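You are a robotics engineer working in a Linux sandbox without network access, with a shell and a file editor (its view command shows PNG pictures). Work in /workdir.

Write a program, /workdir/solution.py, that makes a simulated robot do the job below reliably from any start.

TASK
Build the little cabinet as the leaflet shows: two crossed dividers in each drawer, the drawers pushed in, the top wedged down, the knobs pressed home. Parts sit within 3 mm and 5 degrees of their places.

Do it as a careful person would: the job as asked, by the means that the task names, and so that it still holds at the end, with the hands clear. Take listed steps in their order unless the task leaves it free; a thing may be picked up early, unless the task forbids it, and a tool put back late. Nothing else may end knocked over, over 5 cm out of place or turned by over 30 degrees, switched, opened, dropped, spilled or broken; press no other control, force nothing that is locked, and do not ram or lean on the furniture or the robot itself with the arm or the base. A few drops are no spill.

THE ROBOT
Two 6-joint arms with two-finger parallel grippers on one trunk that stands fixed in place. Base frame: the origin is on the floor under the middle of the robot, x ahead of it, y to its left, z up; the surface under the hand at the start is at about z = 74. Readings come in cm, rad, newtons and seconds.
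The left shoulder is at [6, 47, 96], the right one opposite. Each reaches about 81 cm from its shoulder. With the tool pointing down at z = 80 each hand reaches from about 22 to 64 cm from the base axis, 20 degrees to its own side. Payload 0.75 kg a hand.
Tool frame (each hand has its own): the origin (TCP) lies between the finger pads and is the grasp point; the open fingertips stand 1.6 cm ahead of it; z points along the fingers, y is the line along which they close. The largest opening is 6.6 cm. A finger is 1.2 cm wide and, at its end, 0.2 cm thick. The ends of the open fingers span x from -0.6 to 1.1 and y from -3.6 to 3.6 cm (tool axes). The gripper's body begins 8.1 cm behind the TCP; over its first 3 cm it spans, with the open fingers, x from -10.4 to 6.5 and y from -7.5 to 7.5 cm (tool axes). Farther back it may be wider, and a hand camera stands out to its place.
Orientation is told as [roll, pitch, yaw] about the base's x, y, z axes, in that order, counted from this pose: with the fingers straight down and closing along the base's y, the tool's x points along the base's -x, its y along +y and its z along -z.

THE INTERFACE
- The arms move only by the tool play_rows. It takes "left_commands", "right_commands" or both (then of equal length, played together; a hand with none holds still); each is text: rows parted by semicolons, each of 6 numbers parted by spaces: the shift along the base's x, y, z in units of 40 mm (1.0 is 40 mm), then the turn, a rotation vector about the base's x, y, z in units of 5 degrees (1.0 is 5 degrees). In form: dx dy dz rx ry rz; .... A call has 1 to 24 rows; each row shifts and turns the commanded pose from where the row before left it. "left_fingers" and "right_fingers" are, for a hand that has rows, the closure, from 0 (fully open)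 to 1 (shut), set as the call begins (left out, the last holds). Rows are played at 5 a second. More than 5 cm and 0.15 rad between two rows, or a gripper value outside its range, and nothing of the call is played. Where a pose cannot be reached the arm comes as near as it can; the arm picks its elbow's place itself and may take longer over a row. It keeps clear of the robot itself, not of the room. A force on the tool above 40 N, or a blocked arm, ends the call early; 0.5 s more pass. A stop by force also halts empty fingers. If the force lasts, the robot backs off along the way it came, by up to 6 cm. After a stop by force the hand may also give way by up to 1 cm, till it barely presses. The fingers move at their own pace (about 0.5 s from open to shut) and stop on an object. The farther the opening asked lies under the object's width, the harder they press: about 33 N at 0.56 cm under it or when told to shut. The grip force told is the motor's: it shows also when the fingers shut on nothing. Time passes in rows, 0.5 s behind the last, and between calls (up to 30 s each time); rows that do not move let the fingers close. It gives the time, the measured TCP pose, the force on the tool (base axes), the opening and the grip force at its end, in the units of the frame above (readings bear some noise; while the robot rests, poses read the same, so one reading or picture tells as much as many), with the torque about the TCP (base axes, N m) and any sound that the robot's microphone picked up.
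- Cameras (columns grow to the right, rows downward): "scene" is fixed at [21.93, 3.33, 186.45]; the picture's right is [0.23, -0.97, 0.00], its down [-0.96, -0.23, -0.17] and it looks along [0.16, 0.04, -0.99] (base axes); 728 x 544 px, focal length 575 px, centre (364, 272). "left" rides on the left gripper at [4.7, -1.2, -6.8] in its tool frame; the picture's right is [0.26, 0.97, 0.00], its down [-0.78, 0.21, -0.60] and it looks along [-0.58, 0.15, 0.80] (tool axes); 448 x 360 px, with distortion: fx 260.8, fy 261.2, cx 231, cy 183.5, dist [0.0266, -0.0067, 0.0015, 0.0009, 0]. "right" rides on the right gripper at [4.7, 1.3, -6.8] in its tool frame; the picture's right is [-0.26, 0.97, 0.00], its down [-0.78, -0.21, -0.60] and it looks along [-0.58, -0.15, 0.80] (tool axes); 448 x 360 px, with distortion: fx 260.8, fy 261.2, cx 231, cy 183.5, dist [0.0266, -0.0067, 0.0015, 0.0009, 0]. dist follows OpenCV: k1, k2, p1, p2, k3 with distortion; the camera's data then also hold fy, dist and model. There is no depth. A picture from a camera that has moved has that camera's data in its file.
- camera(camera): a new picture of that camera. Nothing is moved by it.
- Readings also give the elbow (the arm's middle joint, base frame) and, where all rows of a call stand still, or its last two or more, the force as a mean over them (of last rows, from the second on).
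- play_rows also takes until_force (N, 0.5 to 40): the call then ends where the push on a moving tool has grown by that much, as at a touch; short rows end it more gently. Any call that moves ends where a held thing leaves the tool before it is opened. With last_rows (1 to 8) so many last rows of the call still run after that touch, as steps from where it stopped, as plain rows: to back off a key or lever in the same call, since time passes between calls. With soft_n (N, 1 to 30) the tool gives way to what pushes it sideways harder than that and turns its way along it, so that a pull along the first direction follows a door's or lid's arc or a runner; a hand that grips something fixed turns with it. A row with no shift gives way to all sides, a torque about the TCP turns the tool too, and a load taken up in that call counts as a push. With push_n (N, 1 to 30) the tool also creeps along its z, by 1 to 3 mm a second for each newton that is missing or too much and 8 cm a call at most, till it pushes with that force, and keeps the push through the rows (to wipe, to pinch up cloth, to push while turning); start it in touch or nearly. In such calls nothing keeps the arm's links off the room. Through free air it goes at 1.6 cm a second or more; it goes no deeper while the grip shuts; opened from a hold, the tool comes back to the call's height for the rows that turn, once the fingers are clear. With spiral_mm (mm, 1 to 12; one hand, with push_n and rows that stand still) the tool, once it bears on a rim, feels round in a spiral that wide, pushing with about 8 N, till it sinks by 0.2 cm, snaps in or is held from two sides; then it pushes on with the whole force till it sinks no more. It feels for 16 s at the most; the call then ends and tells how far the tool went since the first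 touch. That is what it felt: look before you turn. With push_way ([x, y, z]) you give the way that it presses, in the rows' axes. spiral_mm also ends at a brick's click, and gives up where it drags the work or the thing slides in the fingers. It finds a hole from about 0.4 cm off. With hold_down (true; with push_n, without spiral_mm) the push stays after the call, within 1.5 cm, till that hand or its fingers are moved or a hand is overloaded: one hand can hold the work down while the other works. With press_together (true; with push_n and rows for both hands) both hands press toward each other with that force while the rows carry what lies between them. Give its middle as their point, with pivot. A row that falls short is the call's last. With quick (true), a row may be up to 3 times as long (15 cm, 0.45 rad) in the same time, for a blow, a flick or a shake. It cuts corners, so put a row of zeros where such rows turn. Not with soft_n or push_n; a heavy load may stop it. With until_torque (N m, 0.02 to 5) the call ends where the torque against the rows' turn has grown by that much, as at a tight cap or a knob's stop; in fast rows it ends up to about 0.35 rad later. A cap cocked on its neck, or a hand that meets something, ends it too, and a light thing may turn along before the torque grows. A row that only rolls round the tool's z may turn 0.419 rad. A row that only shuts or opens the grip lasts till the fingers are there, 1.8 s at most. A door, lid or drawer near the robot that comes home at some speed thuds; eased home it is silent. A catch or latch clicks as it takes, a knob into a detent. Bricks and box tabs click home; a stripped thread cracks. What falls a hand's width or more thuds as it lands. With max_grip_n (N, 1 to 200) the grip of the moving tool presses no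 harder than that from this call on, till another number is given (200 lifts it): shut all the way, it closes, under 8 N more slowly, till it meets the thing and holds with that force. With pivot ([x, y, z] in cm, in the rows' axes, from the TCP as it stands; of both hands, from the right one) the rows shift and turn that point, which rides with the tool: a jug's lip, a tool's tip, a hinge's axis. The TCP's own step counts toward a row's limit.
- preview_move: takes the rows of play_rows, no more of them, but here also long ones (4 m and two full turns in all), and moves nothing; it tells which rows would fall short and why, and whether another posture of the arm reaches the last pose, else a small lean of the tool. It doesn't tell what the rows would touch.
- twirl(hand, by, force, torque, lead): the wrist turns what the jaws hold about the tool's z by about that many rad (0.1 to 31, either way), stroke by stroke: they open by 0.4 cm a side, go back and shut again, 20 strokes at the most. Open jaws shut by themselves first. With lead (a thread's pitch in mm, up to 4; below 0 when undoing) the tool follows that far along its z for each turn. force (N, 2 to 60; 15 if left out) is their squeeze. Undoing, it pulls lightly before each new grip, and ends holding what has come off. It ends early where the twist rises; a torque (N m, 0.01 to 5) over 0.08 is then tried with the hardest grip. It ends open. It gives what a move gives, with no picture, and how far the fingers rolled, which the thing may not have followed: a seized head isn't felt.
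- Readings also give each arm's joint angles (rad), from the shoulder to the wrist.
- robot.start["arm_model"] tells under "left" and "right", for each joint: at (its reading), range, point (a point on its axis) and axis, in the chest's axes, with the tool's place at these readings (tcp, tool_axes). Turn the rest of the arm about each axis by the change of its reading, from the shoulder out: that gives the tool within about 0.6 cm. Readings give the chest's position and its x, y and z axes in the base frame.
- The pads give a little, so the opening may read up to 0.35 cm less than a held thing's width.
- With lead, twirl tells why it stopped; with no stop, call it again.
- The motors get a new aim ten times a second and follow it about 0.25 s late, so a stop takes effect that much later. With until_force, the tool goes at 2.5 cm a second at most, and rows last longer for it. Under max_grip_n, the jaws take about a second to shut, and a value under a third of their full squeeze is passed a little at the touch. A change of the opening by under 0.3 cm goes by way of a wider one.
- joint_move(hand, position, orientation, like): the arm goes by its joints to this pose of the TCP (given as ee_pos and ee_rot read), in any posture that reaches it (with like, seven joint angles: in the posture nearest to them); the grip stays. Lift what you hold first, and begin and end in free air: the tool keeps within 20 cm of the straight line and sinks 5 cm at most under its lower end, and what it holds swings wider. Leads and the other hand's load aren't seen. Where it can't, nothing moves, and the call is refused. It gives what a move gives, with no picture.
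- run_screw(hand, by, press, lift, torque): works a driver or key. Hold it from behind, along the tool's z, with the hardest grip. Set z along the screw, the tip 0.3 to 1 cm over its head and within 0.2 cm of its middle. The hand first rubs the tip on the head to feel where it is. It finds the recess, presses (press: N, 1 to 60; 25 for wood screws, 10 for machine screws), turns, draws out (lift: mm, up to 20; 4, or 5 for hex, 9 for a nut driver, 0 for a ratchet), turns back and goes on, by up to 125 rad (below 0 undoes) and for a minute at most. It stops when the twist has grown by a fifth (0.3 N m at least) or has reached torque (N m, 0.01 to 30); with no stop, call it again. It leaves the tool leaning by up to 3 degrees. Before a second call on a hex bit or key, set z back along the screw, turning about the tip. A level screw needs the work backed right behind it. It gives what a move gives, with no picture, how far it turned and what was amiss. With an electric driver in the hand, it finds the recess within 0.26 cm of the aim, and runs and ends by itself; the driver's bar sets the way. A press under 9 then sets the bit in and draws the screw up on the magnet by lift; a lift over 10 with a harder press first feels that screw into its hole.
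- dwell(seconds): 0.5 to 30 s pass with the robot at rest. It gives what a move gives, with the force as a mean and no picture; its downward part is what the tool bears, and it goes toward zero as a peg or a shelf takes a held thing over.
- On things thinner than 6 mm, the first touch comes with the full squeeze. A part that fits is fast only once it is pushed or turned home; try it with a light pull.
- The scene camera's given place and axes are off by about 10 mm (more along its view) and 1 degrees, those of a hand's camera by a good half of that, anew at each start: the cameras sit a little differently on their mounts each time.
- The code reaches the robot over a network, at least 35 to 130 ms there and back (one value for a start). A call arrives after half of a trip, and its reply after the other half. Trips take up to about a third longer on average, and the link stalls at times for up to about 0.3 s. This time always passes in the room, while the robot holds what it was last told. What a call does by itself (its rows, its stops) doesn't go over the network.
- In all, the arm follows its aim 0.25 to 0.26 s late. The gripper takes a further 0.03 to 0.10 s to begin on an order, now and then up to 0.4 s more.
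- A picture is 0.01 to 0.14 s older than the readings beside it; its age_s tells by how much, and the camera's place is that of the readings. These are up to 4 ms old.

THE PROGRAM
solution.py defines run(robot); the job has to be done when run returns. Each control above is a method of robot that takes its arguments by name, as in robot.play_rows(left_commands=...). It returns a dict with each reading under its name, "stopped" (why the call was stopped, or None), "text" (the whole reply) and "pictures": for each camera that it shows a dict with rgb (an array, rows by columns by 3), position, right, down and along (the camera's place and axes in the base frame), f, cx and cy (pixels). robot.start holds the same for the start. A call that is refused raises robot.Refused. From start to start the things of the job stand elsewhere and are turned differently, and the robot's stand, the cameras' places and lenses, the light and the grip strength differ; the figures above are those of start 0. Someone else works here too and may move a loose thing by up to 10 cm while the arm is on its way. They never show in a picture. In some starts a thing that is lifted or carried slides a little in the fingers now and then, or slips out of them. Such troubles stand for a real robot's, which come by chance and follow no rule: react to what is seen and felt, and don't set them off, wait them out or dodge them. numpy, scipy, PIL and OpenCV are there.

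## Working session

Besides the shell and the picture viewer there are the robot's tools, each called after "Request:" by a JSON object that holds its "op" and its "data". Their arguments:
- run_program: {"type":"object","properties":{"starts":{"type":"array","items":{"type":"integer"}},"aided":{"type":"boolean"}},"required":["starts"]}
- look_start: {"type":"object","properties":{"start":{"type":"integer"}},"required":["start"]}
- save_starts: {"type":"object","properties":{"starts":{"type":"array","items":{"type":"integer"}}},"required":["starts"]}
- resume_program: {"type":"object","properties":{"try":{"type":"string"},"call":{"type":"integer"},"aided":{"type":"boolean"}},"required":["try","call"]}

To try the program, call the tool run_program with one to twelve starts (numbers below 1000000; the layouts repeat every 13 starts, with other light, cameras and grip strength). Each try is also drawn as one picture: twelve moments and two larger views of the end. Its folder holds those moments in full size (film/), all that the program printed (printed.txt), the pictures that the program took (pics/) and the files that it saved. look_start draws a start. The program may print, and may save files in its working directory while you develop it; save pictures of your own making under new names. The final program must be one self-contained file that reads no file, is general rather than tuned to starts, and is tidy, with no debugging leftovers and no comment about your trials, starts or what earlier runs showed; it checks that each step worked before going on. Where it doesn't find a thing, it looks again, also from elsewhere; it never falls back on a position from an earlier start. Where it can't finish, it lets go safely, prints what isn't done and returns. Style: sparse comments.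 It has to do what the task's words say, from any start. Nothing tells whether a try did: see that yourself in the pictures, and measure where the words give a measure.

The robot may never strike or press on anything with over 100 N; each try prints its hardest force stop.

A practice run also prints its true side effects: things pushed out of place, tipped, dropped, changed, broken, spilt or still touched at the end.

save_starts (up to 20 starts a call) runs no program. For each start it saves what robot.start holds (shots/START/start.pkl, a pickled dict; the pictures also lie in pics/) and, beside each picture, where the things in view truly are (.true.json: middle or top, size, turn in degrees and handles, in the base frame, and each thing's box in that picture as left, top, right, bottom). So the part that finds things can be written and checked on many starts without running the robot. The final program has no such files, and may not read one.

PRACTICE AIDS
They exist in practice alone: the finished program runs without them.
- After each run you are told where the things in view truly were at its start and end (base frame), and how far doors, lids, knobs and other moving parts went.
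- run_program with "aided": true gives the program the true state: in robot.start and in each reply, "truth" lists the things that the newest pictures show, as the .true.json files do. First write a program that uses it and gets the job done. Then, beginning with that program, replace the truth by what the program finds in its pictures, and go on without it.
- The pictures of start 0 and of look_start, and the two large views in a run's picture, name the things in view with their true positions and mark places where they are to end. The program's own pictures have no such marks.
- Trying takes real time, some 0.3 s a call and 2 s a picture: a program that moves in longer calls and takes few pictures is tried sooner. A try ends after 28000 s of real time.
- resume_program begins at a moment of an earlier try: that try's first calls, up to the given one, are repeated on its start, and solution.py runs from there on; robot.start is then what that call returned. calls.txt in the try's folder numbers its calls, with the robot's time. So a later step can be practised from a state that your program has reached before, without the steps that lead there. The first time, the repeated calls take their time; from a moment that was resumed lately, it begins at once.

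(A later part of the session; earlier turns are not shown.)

```bash
cd /workdir; cat src/l_press.py src/m_job.py src/n_run.py; sed -n 1,98p src/d_parts.py
```

```text
class Press(Hands):
    """Presses the knobs home while the other hand holds the cabinet down."""

    @contextlib.contextmanager
    def held_down(self, arm, way):
        """Keeps the cabinet from sliding or tipping; gives the arm's commanded posture for a push along the way."""
        top, other = self.the(TOP), self.other(arm)
        ahead = other.joints(moved(other.tool.T, (0.5 if other.held else 2) * way))
        pressing = other.command(ahead, 0, min(SNAP_FORCE, other.strength(ahead, way)) * way)

        def answer(push):
            return -HOLD_DOWN * EZ - COUNTER * push * way

        def crowding(q):
            """The robot also stops two hands whose commanded poses would meet."""
            gaps = 0
            for own, others in ((q, ahead), (arm.command(q, 0, answer(SNAP_FORCE)), pressing)):
                with other.imagined(others):
                    gaps += least_gap(*arm.cloud([own], 0), other.body, False)[0]
            return 2 * FAR - gaps + self.rng.uniform(0, 0.5)
        points = [vec(-3.7, y * np.sign(SHOULDER[arm.side][1]), TOP_THICKNESS) for y in (1, 3.5)]
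        plan = self.plan_push(top, Seat(top.local, top.parent), points, [arm], 1.15 * answer(SNAP_FORCE), crowding)
        if plan is None:
            raise Trouble("no hand can hold the cabinet down")
        self.face(top, -EZ, plan, False)
        self.touch(top, -EZ, plan)
        q = arm.q
        try:
            self.play({arm: [arm.command(q, 0, share * answer(0)) for share in (0.2, 0.4, 0.6, 0.8, 1, 1)]})
            yield lambda push: arm.command(q, 0, answer(push))
        finally:
            self.withdraw(arm, -EZ)

    def bear(self, arm, thing, way, bracing):
        """Presses ever harder, as far as the arm can, till the thing snaps home."""
        start, aside, snaps, other = arm.tool.T, np.zeros(3), self.snaps, self.other(arm)

        def strayed():
            return apply(arm.tool.T, FINGER_TIP) - apply(start, FINGER_TIP)

        def in_line():
            return arm.joints(moved(start, way * np.clip(strayed() @ way, 0, 0.6)))
        try:
            for force in np.linspace(5, min(SNAP_FORCE, 1.05 * arm.strength(arm.q, way)), 8):
                aside -= 4 * (strayed() - way * (strayed() @ way))
                self.play({arm: [arm.command(in_line(), 0, force * way + aside)] * 2, other: [bracing(force)] * 2})
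                if self.snaps > snaps or norm(strayed()) > 1.1:
                    break
            self.play({arm: [arm.command(arm.q, 0)] * 3, other: [bracing(0)] * 3})
            if arm.held:
                self.follow(arm, [in_line()] * 2, force=2 * way)
        finally:
            self.unsure(self.the(FOOT), 0.1, 0.01)
            if self.snaps > snaps:
                self.fast.add(thing)

    def lean(self, arm, seat, beside):
        """Lays the knob's peg lightly against the drawer; tells where the joints' readings then put the fingertips."""
        self.dip(arm, seat, beside, 0.3)
        self.follow(arm, [arm.joints(self.carrying(arm, seat.short_by(seat.depth - 0.3, beside)))] * 4, force=4 * seat.way)
        return arm.read_tip()

    def work_in(self, arm, seat, eyes, short):
        """A peg sinks too little into its hole for that to be seen, so its depth is felt from the drawer's front."""
        if not seat.tight:
            return super().work_in(arm, seat, eyes, short)
        self.slide(arm, self.carrying(arm, seat.short_by(seat.depth + 0.6, 0.9 * EY)), 0.5)
        self.seated(seat.parent, seat.parent.seat)
        front = self.lean(arm, seat, 0.9 * EY)
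        self.review(arm, seat, eyes)
        self.slide(arm, moved(arm.tool.T, -0.5 * seat.way), 0.5)
        seat.drifts.clear()

        def enters(beside):
            sunk = (self.lean(arm, seat, beside) - front) @ seat.way > 0.13
            if not sunk:
                self.review(arm, seat, eyes)
            return sunk
        self.peck(arm, seat, enters)
        # A peg that has gone in must not be pulled at, whatever ends the pressing.
        with contextlib.suppress(Trouble), self.held_down(self.other(arm), seat.way) as bracing:
            self.bear(arm, arm.held, seat.way, bracing)
        if (arm.read_tip() - front) @ seat.way < 0.3:
            raise Trouble("the knob does not enter")

    def plan_press(self, knob, seat):
        return self.plan_push(knob, seat, [KNOB_HEAD], self.arms, SNAP_FORCE * seat.way)

    def press(self, knob, seat):
        """Presses a knob home with the shut fingers."""
        if any(arm.adrift for arm in self.arms):
            self.recover(False)
        plan = self.plan_press(knob, seat)
        if plan is None:
            raise Trouble("no hand reaches the knob to press it")
        arm = plan.arm
        self.face(knob, seat.own_way, plan)
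        with self.held_down(self.other(arm), seat.way) as bracing:
            self.touch(knob, seat.own_way, plan)
            try:
                self.bear(arm, knob, seat.way, bracing)
            finally:
                self.withdraw(arm, seat.way)
        if knob not in self.fast:
            raise Trouble("the knob does not snap home")
        self.seated(knob, seat)
        self.confirm([knob], arm)
BUILDING_ROOM = Shape([((-7, 8), (-10.1, 10.1), (-2.2, 17)), ((-18, 0), (-7.5, 7.5), (-0.6, 13))])
SURROUNDINGS = Shape(pieces=BUILDING_ROOM.pieces + [box_corners((-9, 24), (-17, 17), (-2.2, 3))])


def side_seat(foot, sign):
    return Seat(pose((0, sign * SIDE_Y, 0)), foot, TENON_DEPTH, box_corners((-3, 3), (0,), (-TENON_DEPTH,)))


def back_seat(foot):
    return Seat(pose((GROOVE_X, 0, 0)), foot, SIDE_HEIGHT, (7 * EY, -7 * EY), shorts=(0.0, 0.7, 1.4, 2.1, 2.8))


def divider_seat(drawer, shape):
    return Seat(flat(CROSSING_X, 0, DRAWER_FLOOR, QUARTER * (shape is SHORT_DIVIDER)), drawer, DRAWER_HEIGHT - DRAWER_FLOOR,
                (shape.low * EY, shape.high * EY))


def drawer_seat(foot, level):
    heights, shorts = ((0.25, 0.15), (3.0, 3.6, 4.1)) if level == 2 else ((0.1, 0.1), (3.0, 3.7, 4.3, 5.0))
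    return Seat(pose((-0.55, 0, RUNNER_TOPS[level])), foot, 9.9, box_corners((DRAWER_HALF,), (-6.5, 6.5), (1.8,)), EX,
                heights, shorts)


def top_seat(foot):
    return Seat(pose((0, 0, SIDE_HEIGHT)), foot, TENON_TOP - SIDE_HEIGHT, (SIDE_Y * EY, -SIDE_Y * EY))


def wedge_seat(foot, sign):
    return Seat(flat(0, sign * (SIDE_Y + 0.3), SIDE_HEIGHT + TOP_THICKNESS, -sign * QUARTER), foot, 2.6, [(2.3, 0, 0.4)], EX,
                (0.15, 0.04), (1.2, 1.6))


def knob_seat(drawer):
    return Seat(pose((-DRAWER_HALF, 0, HOLE_HEIGHT)), drawer, PEG_LENGTH, [PEG_LENGTH * EX], EX, wobble=0.06, tight=True)


class Job(Press):
    """The leaflet's steps."""

    def begin(self):
        self.find_mounts()
        view = self.whole_table()
        self.find_large_parts(view)
        for thing in self.astray(self.find_large_parts(view), 0.5):
            raise Trouble(f"the {thing.name} is not to be seen")
        self.map_table(view)
        self.find_arm_errors()
        self.look(None)
        self.map_table(view)
        self.note_small_parts(view)

    def sites(self):
        """Poses of the foot at which the large things leave room to build, the likeliest first, each with a cost."""
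        foot = self.the(FOOT)
        places = np.array(list(itertools.product(range(40, 53), range(-6, 17), range(-20, 21, 10))))
        poses = [flat(x, y, TABLE + FOOT_HEIGHT, yaw * DEG) for x, y, yaw in places]
        things = self.obstacles([foot])
        gaps = self.gaps_at(BUILDING_ROOM, poses, [thing for thing in things if thing.shape not in RESTS])
        crowding = 3 * np.exp(-np.abs(gaps) / 0.8) + 2 * (self.gaps_at(BUILDING_ROOM, poses, things) < 0.3)
        odds = crowding + (((places - (45, 3, -5)) / (5, 10, 20)) ** 2).sum(1) + self.rng.uniform(size=len(places))
        return [(poses[k], crowding[k]) for k in np.argsort(odds) if gaps[k] > 0.3]

    def carcass(self, site):
        """The large parts in their order, each with its seat."""
        foot = self.the(FOOT)
        return [(foot, Seat(site)), *[(self.the(SIDES[sign]), side_seat(foot, sign)) for sign in (1, -1)],
                (self.the(BACK), back_seat(foot)),
                *[(drawer, drawer_seat(foot, level)) for level, drawer in enumerate(self.all_of(DRAWER))],
                (self.the(TOP), top_seat(foot))]

    def later_cost(self, site, thing):
        """What it would cost to mount a wedge or a knob from where it lies, once the large parts stand at a site."""
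        seat = knob_seat(self.all_of(DRAWER)[1]) if thing.shape is KNOB else wedge_seat(self.the(FOOT), 1)
        with contextlib.ExitStack() as built:
            for large, place in self.carcass(site):
                built.enter_context(imagined((large, place.T, place.parent)))
            return self.cost_of(thing, self.placings(thing, seat))

    def effort(self, site):
        """What the building would cost with the foot at a site."""
        foot, drawers = self.the(FOOT), self.all_of(DRAWER)
        knobs = [thing for thing in self.things + self.spots if thing.shape is KNOB] + [part(KNOB)] * 3
        steps = [*self.carcass(site), *[(part(WEDGE), wedge_seat(foot, sign)) for sign in (1, -1)],
                 (knobs[0], knob_seat(drawers[0])), (knobs[1], knob_seat(drawers[2]))]
        total = 0
        with contextlib.ExitStack() as built:
            for thing, seat in steps:
                placings = self.placings(thing, seat)
                plan = self.plan(thing, placings)
                cost = cheapest(placings.bounds, placings.surcharge)[1] + 3
                if plan is None and (cost == math.inf or thing.shape in (FOOT, *SIDES.values())):
                    return math.inf
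                total += min(cost, plan.cost) if plan else cost
                built.enter_context(imagined((thing, seat.T, seat.parent)))
            press = self.plan_press(knobs[0], knob_seat(drawers[0]))
        return total + 2 * press.cost if press else math.inf

    def choose_site(self):
        rated = []
        for site, crowding in self.sites()[:80]:
            with imagined(*[(thing, moved(thing.T, -50 * EZ), None) for thing in self.in_the_way(site, RESTS)]):
                cost = self.effort(site) + crowding
            if cost < math.inf:
                rated.append((cost, site))
            if len(rated) == 8:
                break
        if not rated:
            raise Trouble("there is no room to build")
        return min(rated, key=lambda entry: entry[0])[1]

    def in_the_way(self, site, shapes, room=BUILDING_ROOM):
        return [thing for thing in self.things + self.spots if thing.parent is None and thing.shape in shapes
                and self.gaps_at(thing.shape, [thing.T], [Frame(site, None, room)])[0] < 0.2]

    def clear(self, site):
        """Moves the small parts that lie in the way, or that no hand could take once the cabinet stands."""
        near = apply(site, (-14, 0, 0))[:2]
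        for thing in self.in_the_way(site, RESTS, SURROUNDINGS):
            thing = self.identify(thing) if thing in self.spots else thing
            later = functools.partial(self.later_cost, site, thing)
            if thing and (thing in self.in_the_way(site, RESTS) or later() == math.inf):
                if not self.relocate(thing, near, later, [Frame(site, None, BUILDING_ROOM)]):
                    self.relocate(thing, near, avoid=[Frame(site, None, SURROUNDINGS)])
        for thing in self.in_the_way(site, RESTS):
            raise Trouble(f"a {thing.name} is in the way")

    def urgent(self, thing, cost):
        """Whether a loose part lies where the work is done, or keeps the fingers from a fallen divider."""
        if thing.shape not in DIVIDERS:
            return thing in self.in_the_way(self.the(FOOT).T, [thing.shape])
        near = [other for other in self.all_of(*DIVIDERS if thing.parent else [DRAWER]) if other.parent is None]
        return self.gaps_at(thing.shape, [thing.T], near)[0] < 1.8 and (cost < math.inf or thing.parent is None)

    def part_for(self, shape, seat):
        """The part that is in the seat or in a hand; else the loose one that is easiest to bring there."""
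        for thing in self.all_of(shape):
            if seat.has(thing) or self.holder(thing):
                return thing
        if shape in RESTS:
            self.find_small_part(shape)
        costs = {thing: self.cost_of(thing, self.placings(thing, seat)) for thing in self.all_of(shape)
                 if thing.parent is None or thing.parent.shape is DIVIDER_RACK}
        return min(costs, key=lambda thing: (not self.urgent(thing, costs[thing]), costs[thing], -thing.place[0]))

    def set_foot(self):
        foot = self.the(FOOT)
        if not self.holder(foot):
            self.site = self.choose_site()
            self.clear(self.site)
            self.fetch(foot, Seat(self.site))
        self.lay_down(self.holder(foot), self.site)

    def set_side(self, sign):
        self.mount(self.the(SIDES[sign]), side_seat(self.the(FOOT), sign))

    def set_back(self):
        self.mount(self.the(BACK), back_seat(self.the(FOOT)))

    def set_divider(self, drawer, shape):
        seat = divider_seat(drawer, shape)
        divider = self.part_for(shape, seat)

        def effort():
            cost = max(self.cost_of(one, self.placings(one, divider_seat(drawer, one.shape))) for one in both)
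            return cost if cost < 2 else math.inf
        both = [one for one in (divider, self.part_for(SHORT_DIVIDER, divider_seat(drawer, SHORT_DIVIDER)))
                if one.root.shape is DIVIDER_RACK and tilt_of(one.T) < 0.3]
        if divider in both and effort() == math.inf:
            self.relocate(drawer, drawer.place[:2], effort, [Frame(self.the(FOOT).T, None, BUILDING_ROOM)])
        self.mount(divider, seat)

    def set_drawer(self, level):
        seat = drawer_seat(self.the(FOOT), level)
        drawer = self.part_for(DRAWER, seat)
        self.mount(drawer, seat)
        if norm(drawer.place - seat.place) > 0.2:
            knobs = [knob for knob in self.all_of(KNOB) if knob.parent is drawer]
            self.push(drawer, seat, apply(knobs[0].local, KNOB_HEAD) if knobs else vec(-DRAWER_HALF, 0, 2.95))

    def set_top(self):
        self.mount(self.the(TOP), top_seat(self.the(FOOT)))

    def set_wedge(self, sign):
        seat = wedge_seat(self.the(FOOT), sign)
        wedge = self.part_for(WEDGE, seat)
        self.mount(wedge, seat)
        if norm(wedge.place - seat.place) > 0.3:
            self.push(wedge, seat, vec(-2.3, 0, 0.65), 1.5)

    def set_knob(self, level):
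        seat = knob_seat(sorted(self.all_of(DRAWER), key=lambda drawer: drawer.place[2])[level])
        knob = self.part_for(KNOB, seat)
        self.mount(knob, seat)
        if knob not in self.fast:
            self.press(knob, seat)

    def look_over(self):
        """Looks at all that is loose in the finished cabinet, and pushes home what has crept."""
        for level in range(3):
            self.set_drawer(level)
        for sign in (1, -1):
            self.set_wedge(sign)

    def leave(self):
        """Puts down what the hands hold and takes them out of the way."""
        for arm in self.arms:
            for put in (self.put_back, self.put_aside):
                with contextlib.suppress(Trouble):
                    if arm.held and self.holds(arm):
                        put(arm)
            with contextlib.suppress(Trouble):
                self.park(arm)

    def steps(self):
        """What is to be done, in order: a name, the method and its arguments."""
        drawers, levels = sorted(self.all_of(DRAWER), key=lambda drawer: drawer.place[0]), ("bottom", "middle", "top")
        return ([("foot", self.set_foot)] + [(NAMES[SIDES[sign]], self.set_side, sign) for sign in (1, -1)]
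                + [("back", self.set_back)]
                + [(f"{NAMES[shape]} {k + 1}", self.set_divider, drawer, shape)
                   for k, drawer in enumerate(drawers) for shape in (LONG_DIVIDER, SHORT_DIVIDER)]
                + [(f"{name} drawer", self.set_drawer, k) for k, name in enumerate(levels)] + [("top", self.set_top)]
                + [("left wedge", self.set_wedge, 1), ("right wedge", self.set_wedge, -1)]
                + [(f"{name} knob", self.set_knob, k) for k, name in enumerate(levels)] + [("last check", self.look_over)])
def prepared(robot):
    """A job that knows where the parts are."""
    for tries_left in (2, 1, 0):
        job = Job(robot)
        try:
            job.begin()
            return job
        except Trouble:
            job.leave()
            if not tries_left:
                raise


def run(robot):
    try:
        job = prepared(robot)
    except Trouble as trouble:
        print(f"Nothing is built, because {trouble}.")
        return
    steps = job.steps()
    try:
        while steps:
            job.attempt(*steps[0][1:])
            del steps[0]
        print("The cabinet is built.")
    except Trouble as trouble:
        print(f"Not done, because {trouble}:", ", ".join(name for name, *_ in steps))
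    job.leave()
# The kit. Every part's axes are those of the finished cabinet: x from front to back, y to the left, z up.

TABLE = 74.0
FOOT_HEIGHT, SIDE_Y, SIDE_HEIGHT, TENON_DEPTH, TENON_TOP = 2.2, 7.2, 13.0, 1.5, 16.6
RUNNER_TOPS = (0.0, 4.6, 9.2)
GROOVE_X = 4.7
TOP_THICKNESS = 1.2
PEG_LENGTH, KNOB_HEIGHT, HOLE_HEIGHT = 1.0, 2.0, 2.0
KNOB_HEAD = -KNOB_HEIGHT * EX
DRAWER_HALF, DRAWER_HEIGHT, DRAWER_FLOOR, CROSSING_X = 4.85, 3.6, 0.55, 0.35


def mirrored(xs, ys, zs):
    return [(xs, ys, zs), (xs, (-ys[1], -ys[0]), zs)]


def peg_hole(middle, u, v, count=16):
    turn = np.arange(count + 1) * 2 * math.pi / count
    rim, out = middle + 0.44 * (np.outer(np.cos(turn), u) + np.outer(np.sin(turn), v)), np.cross(u, v)
    return [(a, b, out, out, True) for a, b in zip(rim, rim[1:])]


def side_shape(sign):
    """The left (+1) or right (-1) side, about the middle of the shoulder that stands on the foot."""
    def inward(a, b):
        return -sign * a, -sign * b
    board = (-0.6, 0.6)
    return Shape([((-5.6, 5.6), board, (0, SIDE_HEIGHT)), ((-3, 3), board, (-TENON_DEPTH, 0)),
                  ((-2, 2), board, (0, TENON_TOP))]
                 + [((-5.4, 4.3), inward(0.6, 1.3), (z - 0.8, z)) for z in RUNNER_TOPS[1:]],
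                 [((4.32, 5.06), inward(0.1, 1), (-1, 14)), ((-0.67, 0.67), (-1, 1), (14.1, 15.38))], bevel=0.012)


def drawer_shape():
    inside = (DRAWER_FLOOR, 4)
    return Shape([((-DRAWER_HALF, DRAWER_HALF), (-6.5, 6.5), (0, DRAWER_HEIGHT))],
                 [((-3.25, 3.95), (-5.6, 5.6), inside), ((-0.02, 0.72), (-5.9, 5.9), inside),
                  ((-3.55, 4.25), (-0.37, 0.37), inside)],
                 lines=peg_hole(vec(-DRAWER_HALF, 0, HOLE_HEIGHT), EZ, EY), bevel=0.012)


def finger_shape(sign):
    """One finger, about the place of its tip when the jaws are shut."""
    def at(x, y, z):
        return vec(x, sign * (y + 0.102 * (1.47 - z) + 0.016 * (x - 0.3)), z)
    inner = vec(0, -sign, -0.05)
    lines = [(at(-0.144, 0, 1.47), at(0.837, 0, 1.47), inner, inner, True),
             (at(-0.144, 0, 1.47), at(-2.253, 0, -4.5), inner, inner, True),
             (at(0.216, 0, -0.312), at(-1.1, 0, -4), inner, inner, True),
             (at(0.216, 0, -0.312), at(0.921, 0, -4), inner, inner, True),
             (at(0.834, 0.178, 1.47), at(1.54, 1.3, -2), EX, EX, True)]
    tip = [at(x, y, 1.47) for x in (-0.144, 0.837) for y in (0, 0.178)]
    waist = [at(x, y, -2.4) for x in (-1.51, 1.62) for y in (0, 1.42)]
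    root = [at(x, y, -7.6) for x in (-3.3, 2.3) for y in (0, 2.3)]
    return Shape(lines=lines, pieces=[tip + waist, waist + root])


FOOT = Shape([((-6.1, 6.1), (-9.8, 9.8), (-FOOT_HEIGHT, 0))], mirrored((-3.07, 3.07), (6.53, 7.87), (-1.7, 1)))
SIDES = {sign: side_shape(sign) for sign in (1, -1)}
BACK = Shape([((-0.3, 0.3), (-7, 7), (0, 12.9))], bevel=0.015)
TOP = Shape([((-6.1, 6.1), (-9.8, 9.8), (0, TOP_THICKNESS)), ((-0.8, 0.8), (-3.6, 3.6), (0, 4))],
            mirrored((-2.09, 2.09), (6.52, 7.88), (-1, 2)) + [((-1, 1), (-2.4, 2.4), (TOP_THICKNESS, 2.8))])
DRAWER = drawer_shape()
LONG_DIVIDER = Shape([((-0.3, 0.3), (-5.83, 5.83), (0, 3))], [((-1, 1), (-0.37, 0.37), (1.45, 4))], bevel=0.018)
SHORT_DIVIDER = Shape([((-0.3, 0.3), (-3.83, 3.83), (0, 3))], [((-1, 1), (-0.37, 0.37), (-1, 1.55))], bevel=0.018)
DIVIDERS = (LONG_DIVIDER, SHORT_DIVIDER)
BOARDS = (*SIDES.values(), BACK, *DIVIDERS)
LIGHT_PARTS = (FOOT, TOP, DRAWER, *BOARDS)
SLOTS = [(pose((4.5 * k - 11.22, 0, 0.6)), DIVIDERS[k % 2]) for k in range(6)]
PANEL_RACK = Shape([((-8, 8), (-8, 8), (0, 2.2))])
DIVIDER_RACK = Shape([((-13, 13), (-6.75, 6.75), (0, 1.6))])
SLOTTED = {PANEL_RACK: Shape([((-8, 8), (-8, 8), (0, 2.2))], [((-7.15, 7.15), (-6.39, -5.65), (0.55, 3))]
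                             + [((-3.1, 3.1), (y - 0.68, y + 0.68), (0.55, 3)) for y in (-1.02, 6)]),
           DIVIDER_RACK: Shape([((-13, 13), (-6.75, 6.75), (0, 1.6))], [
               (slot[0, 3] + vec(-0.38, 0.38), vec(-1, 1) * (shape.high[1] + 0.15), (0.6, 2)) for slot, shape in SLOTS])}
KNOB_BLOCK = Shape([((-6.5, 6.5), (-2, 2), (0, 1.6))],
                   lines=[line for x in (-4.5, 0, 4.5) for line in peg_hole(vec(x, 0, 1.6), EX, EY)])
WEDGE = convex_shape([(x, y, z) for x, z in ((-2.3, 0), (-2.3, 1.29), (2.17, 0.85), (2.3, 0.72), (2.3, 0))
                      for y in (-0.6, 0.6)])
KNOB = turned_shape([(-KNOB_HEIGHT, 0), (-1.96, 0.7), (-1.78, 1.08), (-0.85, 1.1), (-0.46, 0.71), (-0.42, 0.635),
                     (-0.11, 0.72), (0, 0.72), (0, 0.4), (0.89, 0.4), (PEG_LENGTH, 0.28), (PEG_LENGTH, 0)])
FINGERS = {sign: finger_shape(sign) for sign in (1, -1)}
PALM = Shape(pieces=[box_corners((-3.3, 1.9), (-7.5, 7.5), (-10.5, -7.6)), box_corners((-3.6, 1.6), (-3, 3), (-22, -10)),
                     box_corners((-10.4, -3), (-2.4, 2.4), (-15.5, -8.1)), box_corners((1.9, 6.5), (-2.6, 2.6), (-10, -6.4))])
LIMB = Shape([((-3, 3), (-3.5, 3.5), (-2, 32))])
STAND = Shape([((-20, 18), (-70, 70), (60, 83.5)), ((-30, -14), (-70, 70), (60, 150))]
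              + mirrored((-4, 16.5), (36.5, 57.5), (60, 86)) + mirrored((-1, 13), (40, 54), (60, 100)))


def resting(shape, turn=(0, 0, 0)):
    """The pose in which a shape, so turned, rests on the table with its middle over the origin."""
    R = rot(turn)
    return pose(-(R @ shape.middle) * (1, 1, 0) + EZ * (TABLE - (shape.corners @ R[2]).min()), R)


def laid_flat(shape, T):
    """The nearest pose at which a shape lies on the table with one of its axes upright."""
    return flat(*apply(T, shape.middle)[:2], 0) @ resting(shape, rotvec(levelled(T)[:3, :3]))
```

```bash
cd /workdir; grep -rh "out of reach" runs/04[6-9]*/ --include=*.txt | cut -c1-700 | sort | uniq | head -20; ls runs/045_start40; head -c 1500 runs/045_start40/calls.txt; cat t84.py; cat x_dev.py; cat x3.py
```

```text
   TEXT ["left hand out of reach, approached as far as the arm can: row 4 (row 4: the arm would meet the robot's body; short by 0.3 cm and 0.0 rad)"]
   TEXT ['right hand out of reach, approached as far as the arm can: row 7 (row 7: joint 2 at its end (1 is at the shoulder); short by 0.9 cm and 0.0 rad)']
calls.txt
cp_0035_begin.pkl
cp_0063_foot.pkl
cp_0093_sideL.pkl
cp_0120_sideR.pkl
cp_0155_back.pkl
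cp_0191_div0l.pkl
cp_0219_div0s.pkl
cp_0248_div1l.pkl
cp_0284_div1s.pkl
cp_0340_div2l.pkl
cp_0369_div2s.pkl
cp_0416_drawer0.pkl
cp_0463_drawer1.pkl
cp_0511_drawer2.pkl
cp_0543_top.pkl
cp_0617_wedge1.pkl
cp_0677_wedge-1.pkl
cp_1078_knob1.pkl
cp_1164_knob2.pkl
cp_1177_check.pkl
film
film.png
k001.pkl
k002.pkl
k003.pkl
k004.pkl
k005.pkl
k006.pkl
k007.pkl
k008.pkl
k009.pkl
k010.pkl
k011.pkl
k012.pkl
k013.pkl
k014.pkl
k015.pkl
k016.pkl
k017.pkl
k018.pkl
k019.pkl
k020.pkl
k021.pkl
k022.pkl
k023.pkl
k024.pkl
k025.pkl
k026.pkl
k027.pkl
k028.pkl
k029.pkl
k030.pkl
k031.pkl
k032.pkl
k033.pkl
k034.pkl
k035.pkl
k036.pkl
k037.pkl
k038.pkl
k039.pkl
k040.pkl
k041.pkl
k042.pkl
k043.pkl
k044.pkl
k045.pkl
k046.pkl
k047.pkl
k048.pkl
k049.pkl
k050.pkl
k051.pkl
k052.pkl
k053.pkl
k054.pkl
k055.pkl
k056.pkl
k057.pkl
k058.pkl
k059.pkl
k060.pkl
k061.pkl
k062.pkl
k063.pkl
k064.pkl
k065.pkl
k066.pkl
k067.pkl
k068.pkl
k069.pkl
k070.pkl
k071.pkl
k072.pkl
k073.pkl
k074.pkl
k075.pkl
k076.pkl
k077.pkl
k078.pkl
k079.pkl
k080.pkl
k081.pkl
k082.pkl
k083.pkl
k084.pkl
k085.pkl
k086.pkl
k087.pkl
k088.pkl
k089.pkl
k090.pkl
k091.pkl
k092.pkl
k093.pkl
k094.pkl
k095.pkl
k096.pkl
k097.pkl
k098.pkl
k099.pkl
k100.pkl
k101.pkl
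k102.pkl
k103.pkl
k104.pkl
k105.pkl
k106.pkl
k107.pkl
k108.pkl
k109.pkl
k110.pkl
k111.pkl
k112.pkl
k113.pkl
k114.pkl
k115.pkl
k116.pkl
k117.pkl
k118.pkl
k119.pkl
k120.pkl
k121.pkl
k122.pkl
k123.pkl
k124.pkl
k125.pkl
k126.pkl
k127.pkl
k128.pkl
k129.pkl
k130.pkl
k131.pkl
k132.pkl
k133.pkl
k134.pkl
k135.pkl
k136.pkl
k137.pkl
k138.pkl
k139.pkl
k140.pkl
k141.pkl
k142.pkl
k143.pkl
k144.pkl
k145.pkl
k146.pkl
k147.pkl
k148.pkl
k149.pkl
k150.pkl
k151.pkl
k152.pkl
k153.pkl
k154.pkl
k155.pkl
k156.pkl
k157.pkl
k158.pkl
k159.pkl
k160.pkl
k161.pkl
k162.pkl
k163.pkl
k164.pkl
k165.pkl
k166.pkl
k167.pkl
k168.pkl
k169.pkl
k170.pkl
k171.pkl
k172.pkl
k173.pkl
k174.pkl
k175.pkl
k176.pkl
k177.pkl
k178.pkl
k179.pkl
k180.pkl
k181.pkl
k182.pkl
k183.pkl
k184.pkl
k185.pkl
k186.pkl
k187.pkl
k188.pkl
k189.pkl
k190.pkl
k191.pkl
k192.pkl
k193.pkl
k194.pkl
k195.pkl
k196.pkl
k197.pkl
k198.pkl
k199.pkl
k200.pkl
k201.pkl
k202.pkl
k203.pkl
k204.pkl
k205.pkl
k206.pkl
k207.pkl
k208.pkl
k209.pkl
k210.pkl
k211.pkl
k212.pkl
k213.pkl
k214.pkl
k215.pkl
k216.pkl
k217.pkl
k218.pkl
k219.pkl
k220.pkl
k221.pkl
k222.pkl
k223.pkl
k224.pkl
k225.pkl
k226.pkl
k227.pkl
k228.pkl
k229.pkl
k230.pkl
k231.pkl
k232.pkl
k233.pkl
k234.pkl
k235.pkl
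k236.pkl
k237.pkl
k238.pkl
k239.pkl
k240.pkl
k241.pkl
k242.pkl
k243.pkl
k244.pkl
k245.pkl
k246.pkl
k247.pkl
k248.pkl
k249.pkl
k250.pkl
k251.pkl
k252.pkl
k253.pkl
k254.pkl
k255.pkl
k256.pkl
k257.pkl
k258.pkl
k259.pkl
k260.pkl
k261.pkl
k262.pkl
k263.pkl
k264.pkl
k265.pkl
k266.pkl
k267.pkl
k268.pkl
k269.pkl
k270.pkl
k271.pkl
k272.pkl
k273.pkl
k274.pkl
k275.pkl
k276.pkl
k277.pkl
k278.pkl
k279.pkl
k280.pkl
k281.pkl
k282.pkl
k283.pkl
k284.pkl
k285.pkl
k286.pkl
k287.pkl
k288.pkl
k289.pkl
k290.pkl
k291.pkl
k292.pkl
k293.pkl
k294.pkl
k295.pkl
k296.pkl
k297.pkl
k298.pkl
k299.pkl
k300.pkl
k301.pkl
k302.pkl
k303.pkl
k304.pkl
k305.pkl
k306.pkl
k307.pkl
k308.pkl
log.txt
o001a.jpg
o002a.jpg
o003a.jpg
o004a.jpg
o005a.jpg
o006a.jpg
o007a.jpg
o008a.jpg
o009a.jpg
o010a.jpg
o011a.jpg
o012a.jpg
o013a.jpg
o014a.jpg
o015a.jpg
o016a.jpg
o017a.jpg
o018a.jpg
o019a.jpg
o020a.jpg
o021a.jpg
o022a.jpg
o023a.jpg
o024a.jpg
o025a.jpg
o026a.jpg
o027a.jpg
o028a.jpg
o029a.jpg
o030a.jpg
o031a.jpg
o031b.jpg
o032a.jpg
o032b.jpg
o033a.jpg
o034a.jpg
o035a.jpg
o036a.jpg
o037a.jpg
o038a.jpg
o039a.jpg
o040a.jpg
o040b.jpg
o041a.jpg
o041b.jpg
o042a.jpg
o043a.jpg
o044a.jpg
o045a.jpg
o046a.jpg
o047a.jpg
o048a.jpg
o049a.jpg
o050a.jpg
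o050b.jpg
o051a.jpg
o051b.jpg
o052a.jpg
o053a.jpg
o054a.jpg
o055a.jpg
o056a.jpg
o057a.jpg
o058a.jpg
o059a.jpg
o059b.jpg
o060a.jpg
o060b.jpg
o061a.jpg
o061b.jpg
o062a.jpg
o063a.jpg
o064a.jpg
o065a.jpg
o066a.jpg
o067a.jpg
o068a.jpg
o069a.jpg
o069b.jpg
o070a.jpg
o070b.jpg
o071a.jpg
o072a.jpg
o073a.jpg
o074a.jpg
o075a.jpg
o076a.jpg
o077a.jpg
o078a.jpg
o078b.jpg
o079a.jpg
o079b.jpg
o080a.jpg
o081a.jpg
o082a.jpg
o083a.jpg
o084a.jpg
o085a.jpg
o086a.jpg
o087a.jpg
o087b.jpg
o088a.jpg
o088b.jpg
o089a.jpg
o089b.jpg
o090a.jpg
o091a.jpg
o092a.jpg
o093a.jpg
o094a.jpg
o095a.jpg
o096a.jpg
o097a.jpg
o098a.jpg
o099a.jpg
o100a.jpg
o101a.jpg
o102a.jpg
o103a.jpg
o104a.jpg
o105a.jpg
o106a.jpg
o107a.jpg
o108a.jpg
o109a.jpg
o110a.jpg
o111a.jpg
o112a.jpg
o113a.jpg
o114a.jpg
o115a.jpg
o116a.jpg
o117a.jpg
o118a.jpg
o119a.jpg
o120a.jpg
o121a.jpg
o121b.jpg
o122a.jpg
o122b.jpg
o123a.jpg
o124a.jpg
o125a.jpg
o126a.jpg
o127a.jpg
o128a.jpg
o129a.jpg
o130a.jpg
o131a.jpg
o132a.jpg
o132b.jpg
o133a.jpg
o133b.jpg
o134a.jpg
o135a.jpg
o136a.jpg
o137a.jpg
o138a.jpg
o139a.jpg
o140a.jpg
o141a.jpg
o142a.jpg
o143a.jpg
o143b.jpg
o144a.jpg
o144b.jpg
o145a.jpg
o146a.jpg
o147a.jpg
o148a.jpg
o149a.jpg
o150a.jpg
o151a.jpg
o152a.jpg
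o153a.jpg
o154a.jpg
o155a.jpg
o156a.jpg
o157a.jpg
o157b.jpg
o158a.jpg
o158b.jpg
o159a.jpg
o160a.jpg
o161a.jpg
o162a.jpg
o163a.jpg
o164a.jpg
o165a.jpg
o166a.jpg
o167a.jpg
o168a.jpg
o169a.jpg
o170a.jpg
o171a.jpg
o172a.jpg
o172b.jpg
o173a.jpg
o173b.jpg
o174a.jpg
o174b.jpg
o175a.jpg
o175b.jpg
o176a.jpg
o177a.jpg
o178a.jpg
o179a.jpg
o180a.jpg
o181a.jpg
o182a.jpg
o183a.jpg
o184a.jpg
o185a.jpg
o186a.jpg
o187a.jpg
o187b.jpg
o188a.jpg
o188b.jpg
o189a.jpg
o189b.jpg
o190a.jpg
o190b.jpg
o191a.jpg
o192a.jpg
o193a.jpg
o194a.jpg
o195a.jpg
o196a.jpg
o197a.jpg
o198a.jpg
o199a.jpg
o200a.jpg
o201a.jpg
o202a.jpg
o203a.jpg
o203b.jpg
o204a.jpg
o205a.jpg
o206a.jpg
o207a.jpg
o208a.jpg
o209a.jpg
o210a.jpg
o211a.jpg
o212a.jpg
o213a.jpg
o214a.jpg
o215a.jpg
o216a.jpg
o217a.jpg
o218a.jpg
o219a.jpg
o220a.jpg
o221a.jpg
o222a.jpg
o223a.jpg
o224a.jpg
o225a.jpg
o226a.jpg
o227a.jpg
o228a.jpg
o229a.jpg
o230a.jpg
o231a.jpg
o232a.jpg
o233a.jpg
o234a.jpg
o235a.jpg
o236a.jpg
o237a.jpg
o238a.jpg
o239a.jpg
o240a.jpg
o241a.jpg
o242a.jpg
o243a.jpg
o244a.jpg
o245a.jpg
o246a.jpg
o247a.jpg
o248a.jpg
o249a.jpg
o250a.jpg
o251a.jpg
o251b.jpg
o252a.jpg
o253a.jpg
o254a.jpg
o255a.jpg
o256a.jpg
o257a.jpg
o258a.jpg
o259a.jpg
o260a.jpg
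o261a.jpg
o262a.jpg
o263a.jpg
o264a.jpg
o265a.jpg
o266a.jpg
o267a.jpg
o268a.jpg
o269a.jpg
o270a.jpg
o271a.jpg
o272a.jpg
o273a.jpg
o274a.jpg
o275a.jpg
o276a.jpg
o277a.jpg
o278a.jpg
o279a.jpg
o280a.jpg
o281a.jpg
o282a.jpg
o283a.jpg
o284a.jpg
o285a.jpg
o286a.jpg
o287a.jpg
o288a.jpg
o289a.jpg
o290a.jpg
o290b.jpg
o291a.jpg
o292a.jpg
o293a.jpg
o294a.jpg
o295a.jpg
o296a.jpg
o297a.jpg
o298a.jpg
o299a.jpg
o300a.jpg
o301a.jpg
o302a.jpg
o303a.jpg
o304a.jpg
o305a.jpg
o306a.jpg
o307a.jpg
o308a.jpg
pics
printed.txt
solution.py
1 2.0 s joint_move
2 3.4 s joint_move
3 3.5 s camera
4 5.8 s joint_move
5 8.0 s joint_move
6 8.1 s camera
7 10.6 s joint_move
8 12.5 s joint_move
9 12.5 s camera
10 22.3 s play_rows
11 22.3 s camera
12 26.0 s play_rows
13 26.1 s camera
14 31.2 s play_rows
15 31.2 s camera
16 37.2 s play_rows
17 38.1 s play_rows
18 38.2 s camera
19 44.0 s play_rows
20 46.4 s play_rows
21 46.4 s camera
22 50.1 s play_rows
23 54.9 s play_rows
24 55.0 s camera
25 58.5 s play_rows
26 58.6 s camera
27 63.7 s play_rows
28 63.8 s camera
29 67.9 s play_rows
30 68.0 s camera
31 71.0 s play_rows
32 71.0 s camera
33 76.5 s play_rows
34 79.5 s play_rows
35 79.6 s camera
36 80.0 s camera
37 115.5 s play_rows
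38 116.6 s play_rows
39 116.7 s camera
40 117.2 s camera
41 123.7 s play_rows
42 125.0 s play_rows
43 125.0 s camera
44 149.6 s play_rows
45 150.5 s play_rows
46 150.6 s camera
47 152.6 s play_rows
48 153.4 s play_rows
49 154.6 s play_rows
50 156.1 s play_rows
51 156.2 s camera
52 162.2 s play_rows
53 162.9 s play_rows
54 163.0 s camera
55 164.7 s play_rows
56 165.5 s play_rows
57 166.3 s play_rows
58 167.0 s play_rows
59 168.1 s play_rows
60 168.8 s play_rows
61 170.1 s play_rows
62 171.7 s play_rows
63 171.8 s camera
64 172.3 s camera
65 177.9 s play_rows
66 178.7 s play_rows
67 178.7 s camera
68 180.8 s play_rows
69 182.5 s play_rows
70 184.1 s play_rows
71 184.1 s camera
72 189.9 s play_rows
73 193.3 s play_rows
74 196.7 s play_rows
75 196.8 s camera
76 198.2 s play_rows
77 198.3 s camera
78 203.5 exec(open('dev.py').read())
import re,collections
out=pickle.load(open('runs/049_start40/bound.pkl','rb'))
L=Arm('left'); fx=[Frame(np.eye(4),None,STAND)]
kinds=collections.Counter(); B=[];free=[]
for qs,t in out:
    m=re.search(r'\(row (\d+): (.*?); short by (\S+) cm',t)
    kinds[m[2] if m else t[:30]]+=1
    if not m: free.append(qs[-1]); continue
    r=int(m[1])-4
    if r<1 or 'body' not in m[2]: continue
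    q=qs[r]+(qs[r-1]-qs[r])*min(1,float(m[3])/0.35); B.append(q)
print(kinds)
cl,rad=L.cloud(B,6.6)
n=len(FINGERS[1].skin(.7))*2
P=PALM.skin(1.8)
for q,c in sorted(zip(map(tuple,B),cl),key=lambda e:(STAND.distance(e[1])-rad).min()):
    d=STAND.distance(c)-rad; k=d.argmin(); T,pts,_=forward('left',np.array(q))
    print('%.1f'%d[k],'fin' if k<n else 'arm' if k>=n+len(P) else 'palm%s'%np.round(P[k-n]), np.round(c[k],1),'wrist',np.round(pts[3],1),'q3 %.1f'%q[3])
print('free',np.sort(np.round(least_gap(*L.cloud(free,6.6),fx,False),1)))
pickle.dump((B,free,[qs[max(0,int(m[1])-6)] for qs,t in out for m in [re.search(r'\(row (\d+): ',t)] if m and int(m[1])>5]),open('bound2.pkl','wb'))
import pickle, os, sys, time, traceback, io, json
np.set_printoptions(precision=2, suppress=True, linewidth=200)
_G = globals()
def _names():
    N = {}
    for k, v in list(_G.items()):
        if isinstance(v, Shape) or (isinstance(v, type) and v.__module__ == Shape.__module__): N.setdefault(id(v), k)
    for k in ('SIDES', 'FINGERS'):
        for s in (1, -1): N[id(_G[k][s])] = f'{k}[{s}]'
    return N
def save_state(obj, f, robot=None):
    N = _names()
    class P(pickle.Pickler):
        def persistent_id(self, o):
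            if o is robot and o is not None: return 'ROBOT'
            return N.get(id(o))
    with open(f, 'wb') as h: P(h, 4).dump(obj)
def load_state(f, robot=None):
    class U(pickle.Unpickler):
        def persistent_load(self, k): return robot if k == 'ROBOT' else eval(k, _G)
    j = U(open(f, 'rb')).load()
    for a in j.arms: a.__dict__.setdefault('trail', []); a.__dict__.setdefault('adrift', False); a.__dict__.setdefault('angles', None); a.__dict__.setdefault('force', np.zeros(3)); a.__dict__.setdefault('mount', MOUNTS[a.side]); a.__dict__.setdefault('pictures', 0); a.__dict__.setdefault('reading', forward(a.side, a.q)[0])
    F = j.all_of(FOOT)
    for t in j.things + j.spots + j.fixtures:
        t.__dict__.setdefault('home', None)
        if 'seat' not in t.__dict__:
            t.seat = None
            if t.parent in F and t.shape is DRAWER: t.seat = drawer_seat(F[0], int(round(t.local[2, 3] / 4.6)))
            elif t.parent in F and t.shape is WEDGE: t.seat = wedge_seat(F[0], int(np.sign(t.local[1, 3])))
            elif t.parent and t.root in F: t.seat = Seat(t.local, t.parent)
    for t in j.things:
        if t.seat: t.seat.__dict__.setdefault('wobble', 0.06 if t.seat.tight else 0.012); t.seat.__dict__.setdefault('drifts', [])
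    j.__dict__.setdefault('snaps', 0); j.__dict__.setdefault('lost', {}); j.__dict__.setdefault('fast', set())
    return j
def _vget(self):
    d = dict(self.__dict__); d.pop('image'); d['_maps'] = {}; return d
def _vset(self, d):
    self.__dict__.update(d)
    self.image = cv2.GaussianBlur(self.rgb.astype(np.float32), (0, 0), 0.7)
    self.image *= 110 / max(50.0, float(np.percentile(self.image, 65)))
View.__getstate__, View.__setstate__ = _vget, _vset
def overlay(v, things, sc=1.4, step=4):
    im = cv2.resize(np.ascontiguousarray(v.rgb[:, :, ::-1]), None, fx=sc, fy=sc, interpolation=cv2.INTER_CUBIC)
    o = Outline(v, things, things, (), step)
    for p in (o.pixels + 0.5) * sc - 0.5: cv2.circle(im, (int(p[0] * 16), int(p[1] * 16)), 9, (255, 0, 0), -1, cv2.LINE_AA, 4)
    return im[::-1, ::-1].copy() if v.size[0] < 500 else im
def log(*a):
    with open('log.txt', 'a') as f: print(*a, file=f)
def start_number():
    try: return int(os.getcwd().split('start')[-1].split('/')[0].split('_')[0])
    except Exception: return None
_why = ['']
def _tinit(self, text): _why[0] = text; Exception.__init__(self, text)
Trouble.__init__ = _tinit
_Fall = Fall
class Fall(_Fall):
    def __init__(self, views, shape, point, things, table, rng):
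        super().__init__(views, shape, point, things, table, rng); global LASTFALL; LASTFALL = (point, views); self.all = []
    def polished(self, T, level=False):
        r = super().polished(T, level); self.all.append(r); global DBG; DBG = sorted(self.all, key=lambda r: -r[0]); return r
class Dev(Job):
    n = 0; looked = 0; calls = 0; t = 0.0; last = {}
    def take(self, reply):
        self.calls += 1; self.t = reply['time']; self.last = {k: v for k, v in reply.items() if k not in ('pictures', 'arm_model')}
        txt = reply.get('text', '')
        if reply.get('stopped') or any(w in txt.lower() for w in ('sound', 'click', 'thud', 'heard')):
            log('   !!', self.calls - 1, reply.get('stopped'), [l[:120] for l in txt.splitlines() if not l.startswith(('left', 'right', 'chest', 'time', 'stop'))])
        return super().take(reply)
    def view(self, arm=None):
        self.calls += 1
        robot = self.robot; dev = self
        class Spy:
            def camera(s, camera):
                r = robot.camera(camera=camera); dev.truth = r.get('truth') or []; return r
        self.robot = Spy()
        try: return super().view(arm)
        finally: self.robot = robot
    truth = []
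    def true_of(self, x):
        key = x.name.split()[-1]; key = {'drawer': 'drawer box'}.get(key, key)
        c = [t for t in self.truth if t['name'].endswith(key) and norm(vec(*t['centre']) - middle_of(x)) < 3 and (x.shape not in (LONG_DIVIDER, SHORT_DIVIDER) or t['name'] == x.name)]
        return min(c, key=lambda t: norm(vec(*t['centre']) - middle_of(x))) if c else None
    def versus(self, x, ref):
        t, r = self.true_of(x), ref and self.true_of(ref)
        if not t: return ''
        off = vec(*t['centre']) - middle_of(x) - ((vec(*r['centre']) - middle_of(ref)) * (1, 1, 0) if r else 0)
        z = apply(x.T, x.shape.corners)[:, 2]
        return 'TRUE-bel mm %s%s z %s/%s tilt %s' % (np.round(10 * off @ x.T[:3, :3]).astype(int), '' if r else '*', t['foot_top_z'], np.round([z.min(), z.max()], 1), t.get('tilt'))
    def say(self, *a): log('%5.0f c%-4d' % (self.t, self.calls - 1), *a)
    def learn(self, views, near=False):
        self.n += 1; t = time.process_time(); self.looked = self.calls
        keep = getattr(self, 'views', None); self.views = views
        save_state(self, f'k{self.n:03d}.pkl', self.robot)
        before = {x: x.T for x in self.things}
        m = super().learn(views, near)
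        for k, v in enumerate(views):
            im = overlay(v, self.things); cv2.putText(im, f'{self.n} t={self.t:.0f}', (5, 18), 0, 0.5, (0, 255, 255), 1)
            cv2.imwrite(f'o{self.n:03d}{"abc"[k]}.jpg', im)
        who = ''.join('L' if v.frame is self.left.camera else 'R' if v.frame is self.right.camera else 'S' for v in views)
        self.say(f' look {self.n}{who} {time.process_time() - t:.1f}s', ' '.join('%s %.2f(%.1f)' % (x.name.replace(' ', '_')[:8], s, 10 * np.linalg.norm(
            apply(x.T, x.shape.corners) - apply(before[x], x.shape.corners), axis=1).max()) for x, s in m.items() if s < 0.5 or np.abs(x.T - before[x]).max() > 0.035))
        return m
    def force(self, arm): return np.array(self.last[arm.side + '_ft_force'])
    def lag(self, arm, seat):
        s, b = super().lag(arm, seat)
        if getattr(self, 'lastlag', None) != (self.calls, self.n): self.say('   lag %.2f/%.1f' % (s, seat.depth), 'beside', np.round(10 * b, 1), 'deg', np.round(rotvec((inv(seat.T) @ arm.held.T)[:3, :3]) / DEG, 1), 'F', self.force(arm), self.versus(arm.held, seat.parent) if self.looked == self.calls else '')
        self.lastlag = (self.calls, self.n)
        return s, b
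    def grasp(self, thing, plan):
        T = thing.T @ plan.like @ plan.grip.T
        self.say('GRASP', thing.name, plan.arm.side, 'cost %.2f lean %.0f short %.1f' % (plan.cost, math.acos(min(1, -T[2, 2])) / DEG, plan.short), 'tip', apply(plan.grip.T, FINGER_TIP), 'z', plan.grip.T[:3, 2], 'x', plan.grip.T[:3, 0])
        super().grasp(thing, plan)
        D = thing.local @ plan.grip.T @ pose(FINGER_TIP)
        self.say('  closed gap', plan.arm.gap, 'grip', self.last[plan.arm.side + '_gripper_force'], 'off mm', 10 * (D[:3, 3] - FINGER_TIP))
    def face(self, thing, way, plan, *a):
        T = thing.T @ plan.grip.T
        self.say('FACE', thing.name, plan.arm.side, 'cost %.2f' % plan.cost, 'tip', apply(plan.grip.T, FINGER_TIP), 'z', plan.grip.T[:3, 2], 'x', plan.grip.T[:3, 0], 'strength %.0f' % plan.arm.strength(plan.arm.joints(T), thing.T[:3, :3] @ way))
        super().face(thing, way, plan, *a)
    def lean(self, arm, seat, beside):
        p = super().lean(arm, seat, beside)
        if beside[1] > 0.8: self.front = p
        self.say('   lean', np.round(10 * beside, 1), 'sunk %.2f' % ((p - self.front) @ seat.way), 'F', self.force(arm)); self.lag(arm, seat)
        return p
    bearing = None
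    def bear(self, arm, thing, way, *a):
        self.bearing = apply(arm.tool.T, FINGER_TIP); self.say('BEAR', arm.side, 'strength %.1f' % arm.strength(arm.q, way))
        try: return super().bear(arm, thing, way, *a)
        finally: self.bearing = None
    def play(self, aims, gap=None):
        super().play(aims, gap); arm = next(iter(aims))
        if self.bearing is not None:
            self.say('   bear F', self.force(arm), 'moved', apply(arm.tool.T, FINGER_TIP) - self.bearing, 'other', self.force(self.other(arm)))
            if self.truth and self.spy:
                self.view(arm); self.say('      ', [(t['name'][-4:], t['centre']) for t in self.truth if t['name'] in ('drawer knob', 'cabinet foot', 'tusk wedge') and norm(vec(*t['centre'][:2]) - self.the(FOOT).place[:2]) < 12])
    spy = False
    def find_in_hand(self, arm):
        r = super().find_in_hand(arm)
        D = arm.held.local @ arm.plan.grip.T @ pose(FINGER_TIP)
        self.say('   in hand%s mm' % (' SLID' if r > 0.35 else ''), 10 * (D[:3, 3] - FINGER_TIP), 'deg', rotvec(D[:3, :3]) / DEG, 'gap', arm.gap, arm.held.name, self.versus(arm.held, None))
        return r
    def choose_site(self):
        t = time.process_time(); T = super().choose_site(); self.say('SITE', T[:2, 3], round(yaw_of(T) / DEG), '%.0fs' % (time.process_time() - t)); return T
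    def release(self, arm, *a):
        if not self.holds(arm): self.say('SLIPPED OUT', arm.held.name, arm.gap)
        super().release(arm, *a)
    drops = (); dropping = False
    def run_along(self, arm, path, gap=None):
        if not (self.dropping and arm.held and arm.held.name.split()[-1] in self.drops): return super().run_along(arm, path, gap)
        self.dropping = False; rng = np.random.default_rng(self.calls + 7 * (start_number() or 0))
        qs = [a + (b - a) * share for a, b in zip(path, path[1:]) for share in eased(2 + int(1.3 * rows_between(a, b)))]
        k = int(rng.uniform(0, self.late) * len(qs)); self.say('FORCED DROP', arm.held.name, k, len(qs))
        if k: self.follow(arm, qs[:k])
        self.follow(arm, (qs[k:] + qs[-1:] * 3)[:3], arm.gap + 1.0); self.rest(arm, 0, 2)
        raise Trouble('forced drop')
    late = 0.6
    def find_fallen(self, thing, point):
        t = time.process_time()
        try: r = super().find_fallen(thing, point)
        finally: self.dbg = (thing, *LASTFALL); save_state(self, f'f{self.n:03d}.pkl', self.robot); self.dbg = None
        self.say('FOUND FALLEN', 'in seat' if r else '', thing.name, middle_of(thing), 'up', thing.T[2, :3], 'from', point, '%.0fs' % (time.process_time() - t), self.versus(thing, None))
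        return r
    def make_handy(self, thing, placings):
        t = time.process_time(); self.say('HANDY', thing.name, middle_of(thing), thing.T[2, :3]); r = super().make_handy(thing, placings); self.say('HANDY done', r); return r
    def shove(self, thing):
        self.say('SHOVE', thing.name, middle_of(thing)); super().shove(thing)
    def recover(self, afresh):
        self.say('RECOVER', afresh, self.why, [a.gap for a in self.arms]); print('(%s)' % self.why, end=' ')
        self.nrec += 1
        if self.nrec > self.maxrec: raise RuntimeError('too many')
        super().recover(afresh)
    nrec = 0; maxrec = 12
    @property
    def why(self): return _why[0]
    def step(self, name, f, *a):
        t = self.t; self.say('=====', name); self.nrec = max(0, self.nrec - 2); self.dropping = True
        try:
            r = f(*a) if name == 'begin' else self.attempt(f, *a); print(name, '%.0f' % (self.t - t), end='; '); self.checkpoint(name); return True
        except Trouble as e:
            print(name, 'TROUBLE', e, end='; '); self.say('TROUBLE', e, [a.gap for a in self.arms]); return False
        except Exception:
            print(name, 'CRASH', traceback.format_exc()[-400:] if self.nrec <= self.maxrec else ''); log(traceback.format_exc()); return False
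    def checkpoint(self, name):
        save_state(self, f'cp_{self.calls - 1:04d}_{name.replace(" ", "_")}.pkl', self.robot)
    def snap(self, arm, tag):
        v = self.view(arm); self.views = [v]; save_state(self, f's_{tag}.pkl', self.robot)
        cv2.imwrite(f's_{tag}.jpg', overlay(v, self.things))
NAMES_SHORT = 'foot sideL sideR back div0l div0s div1l div1s div2l div2s drawer0 drawer1 drawer2 top wedge1 wedge-1 knob0 knob1 knob2 check'.split()
def dev_steps(j):
    if not hasattr(j, 'S'): j.S = [(f.__name__, a) for _, f, *a in j.steps()]
    return [(n, lambda f=f, a=a: getattr(j, f)(*a)) for n, (f, a) in zip(NAMES_SHORT, j.S)]
def run(robot):
    cfg = json.load(open('/workdir/cfg.json'))
    if cfg.get('resume'):
        j = load_state(cfg['resume'], robot); j.n = 500
    else:
        j = Dev(robot)
        if not j.step('begin', j.begin): return
    j.drops = cfg.get('drops', ())
    S = dev_steps(j); names = [n for n, _ in S]
    for name, f in S[names.index(cfg.get('first', 'foot')):names.index(cfg.get('last', 'check')) + 1]:
        if not j.step(name, f) and not cfg.get('go_on'): break
    if cfg.get('last', 'check') == 'check': j.leave()
```

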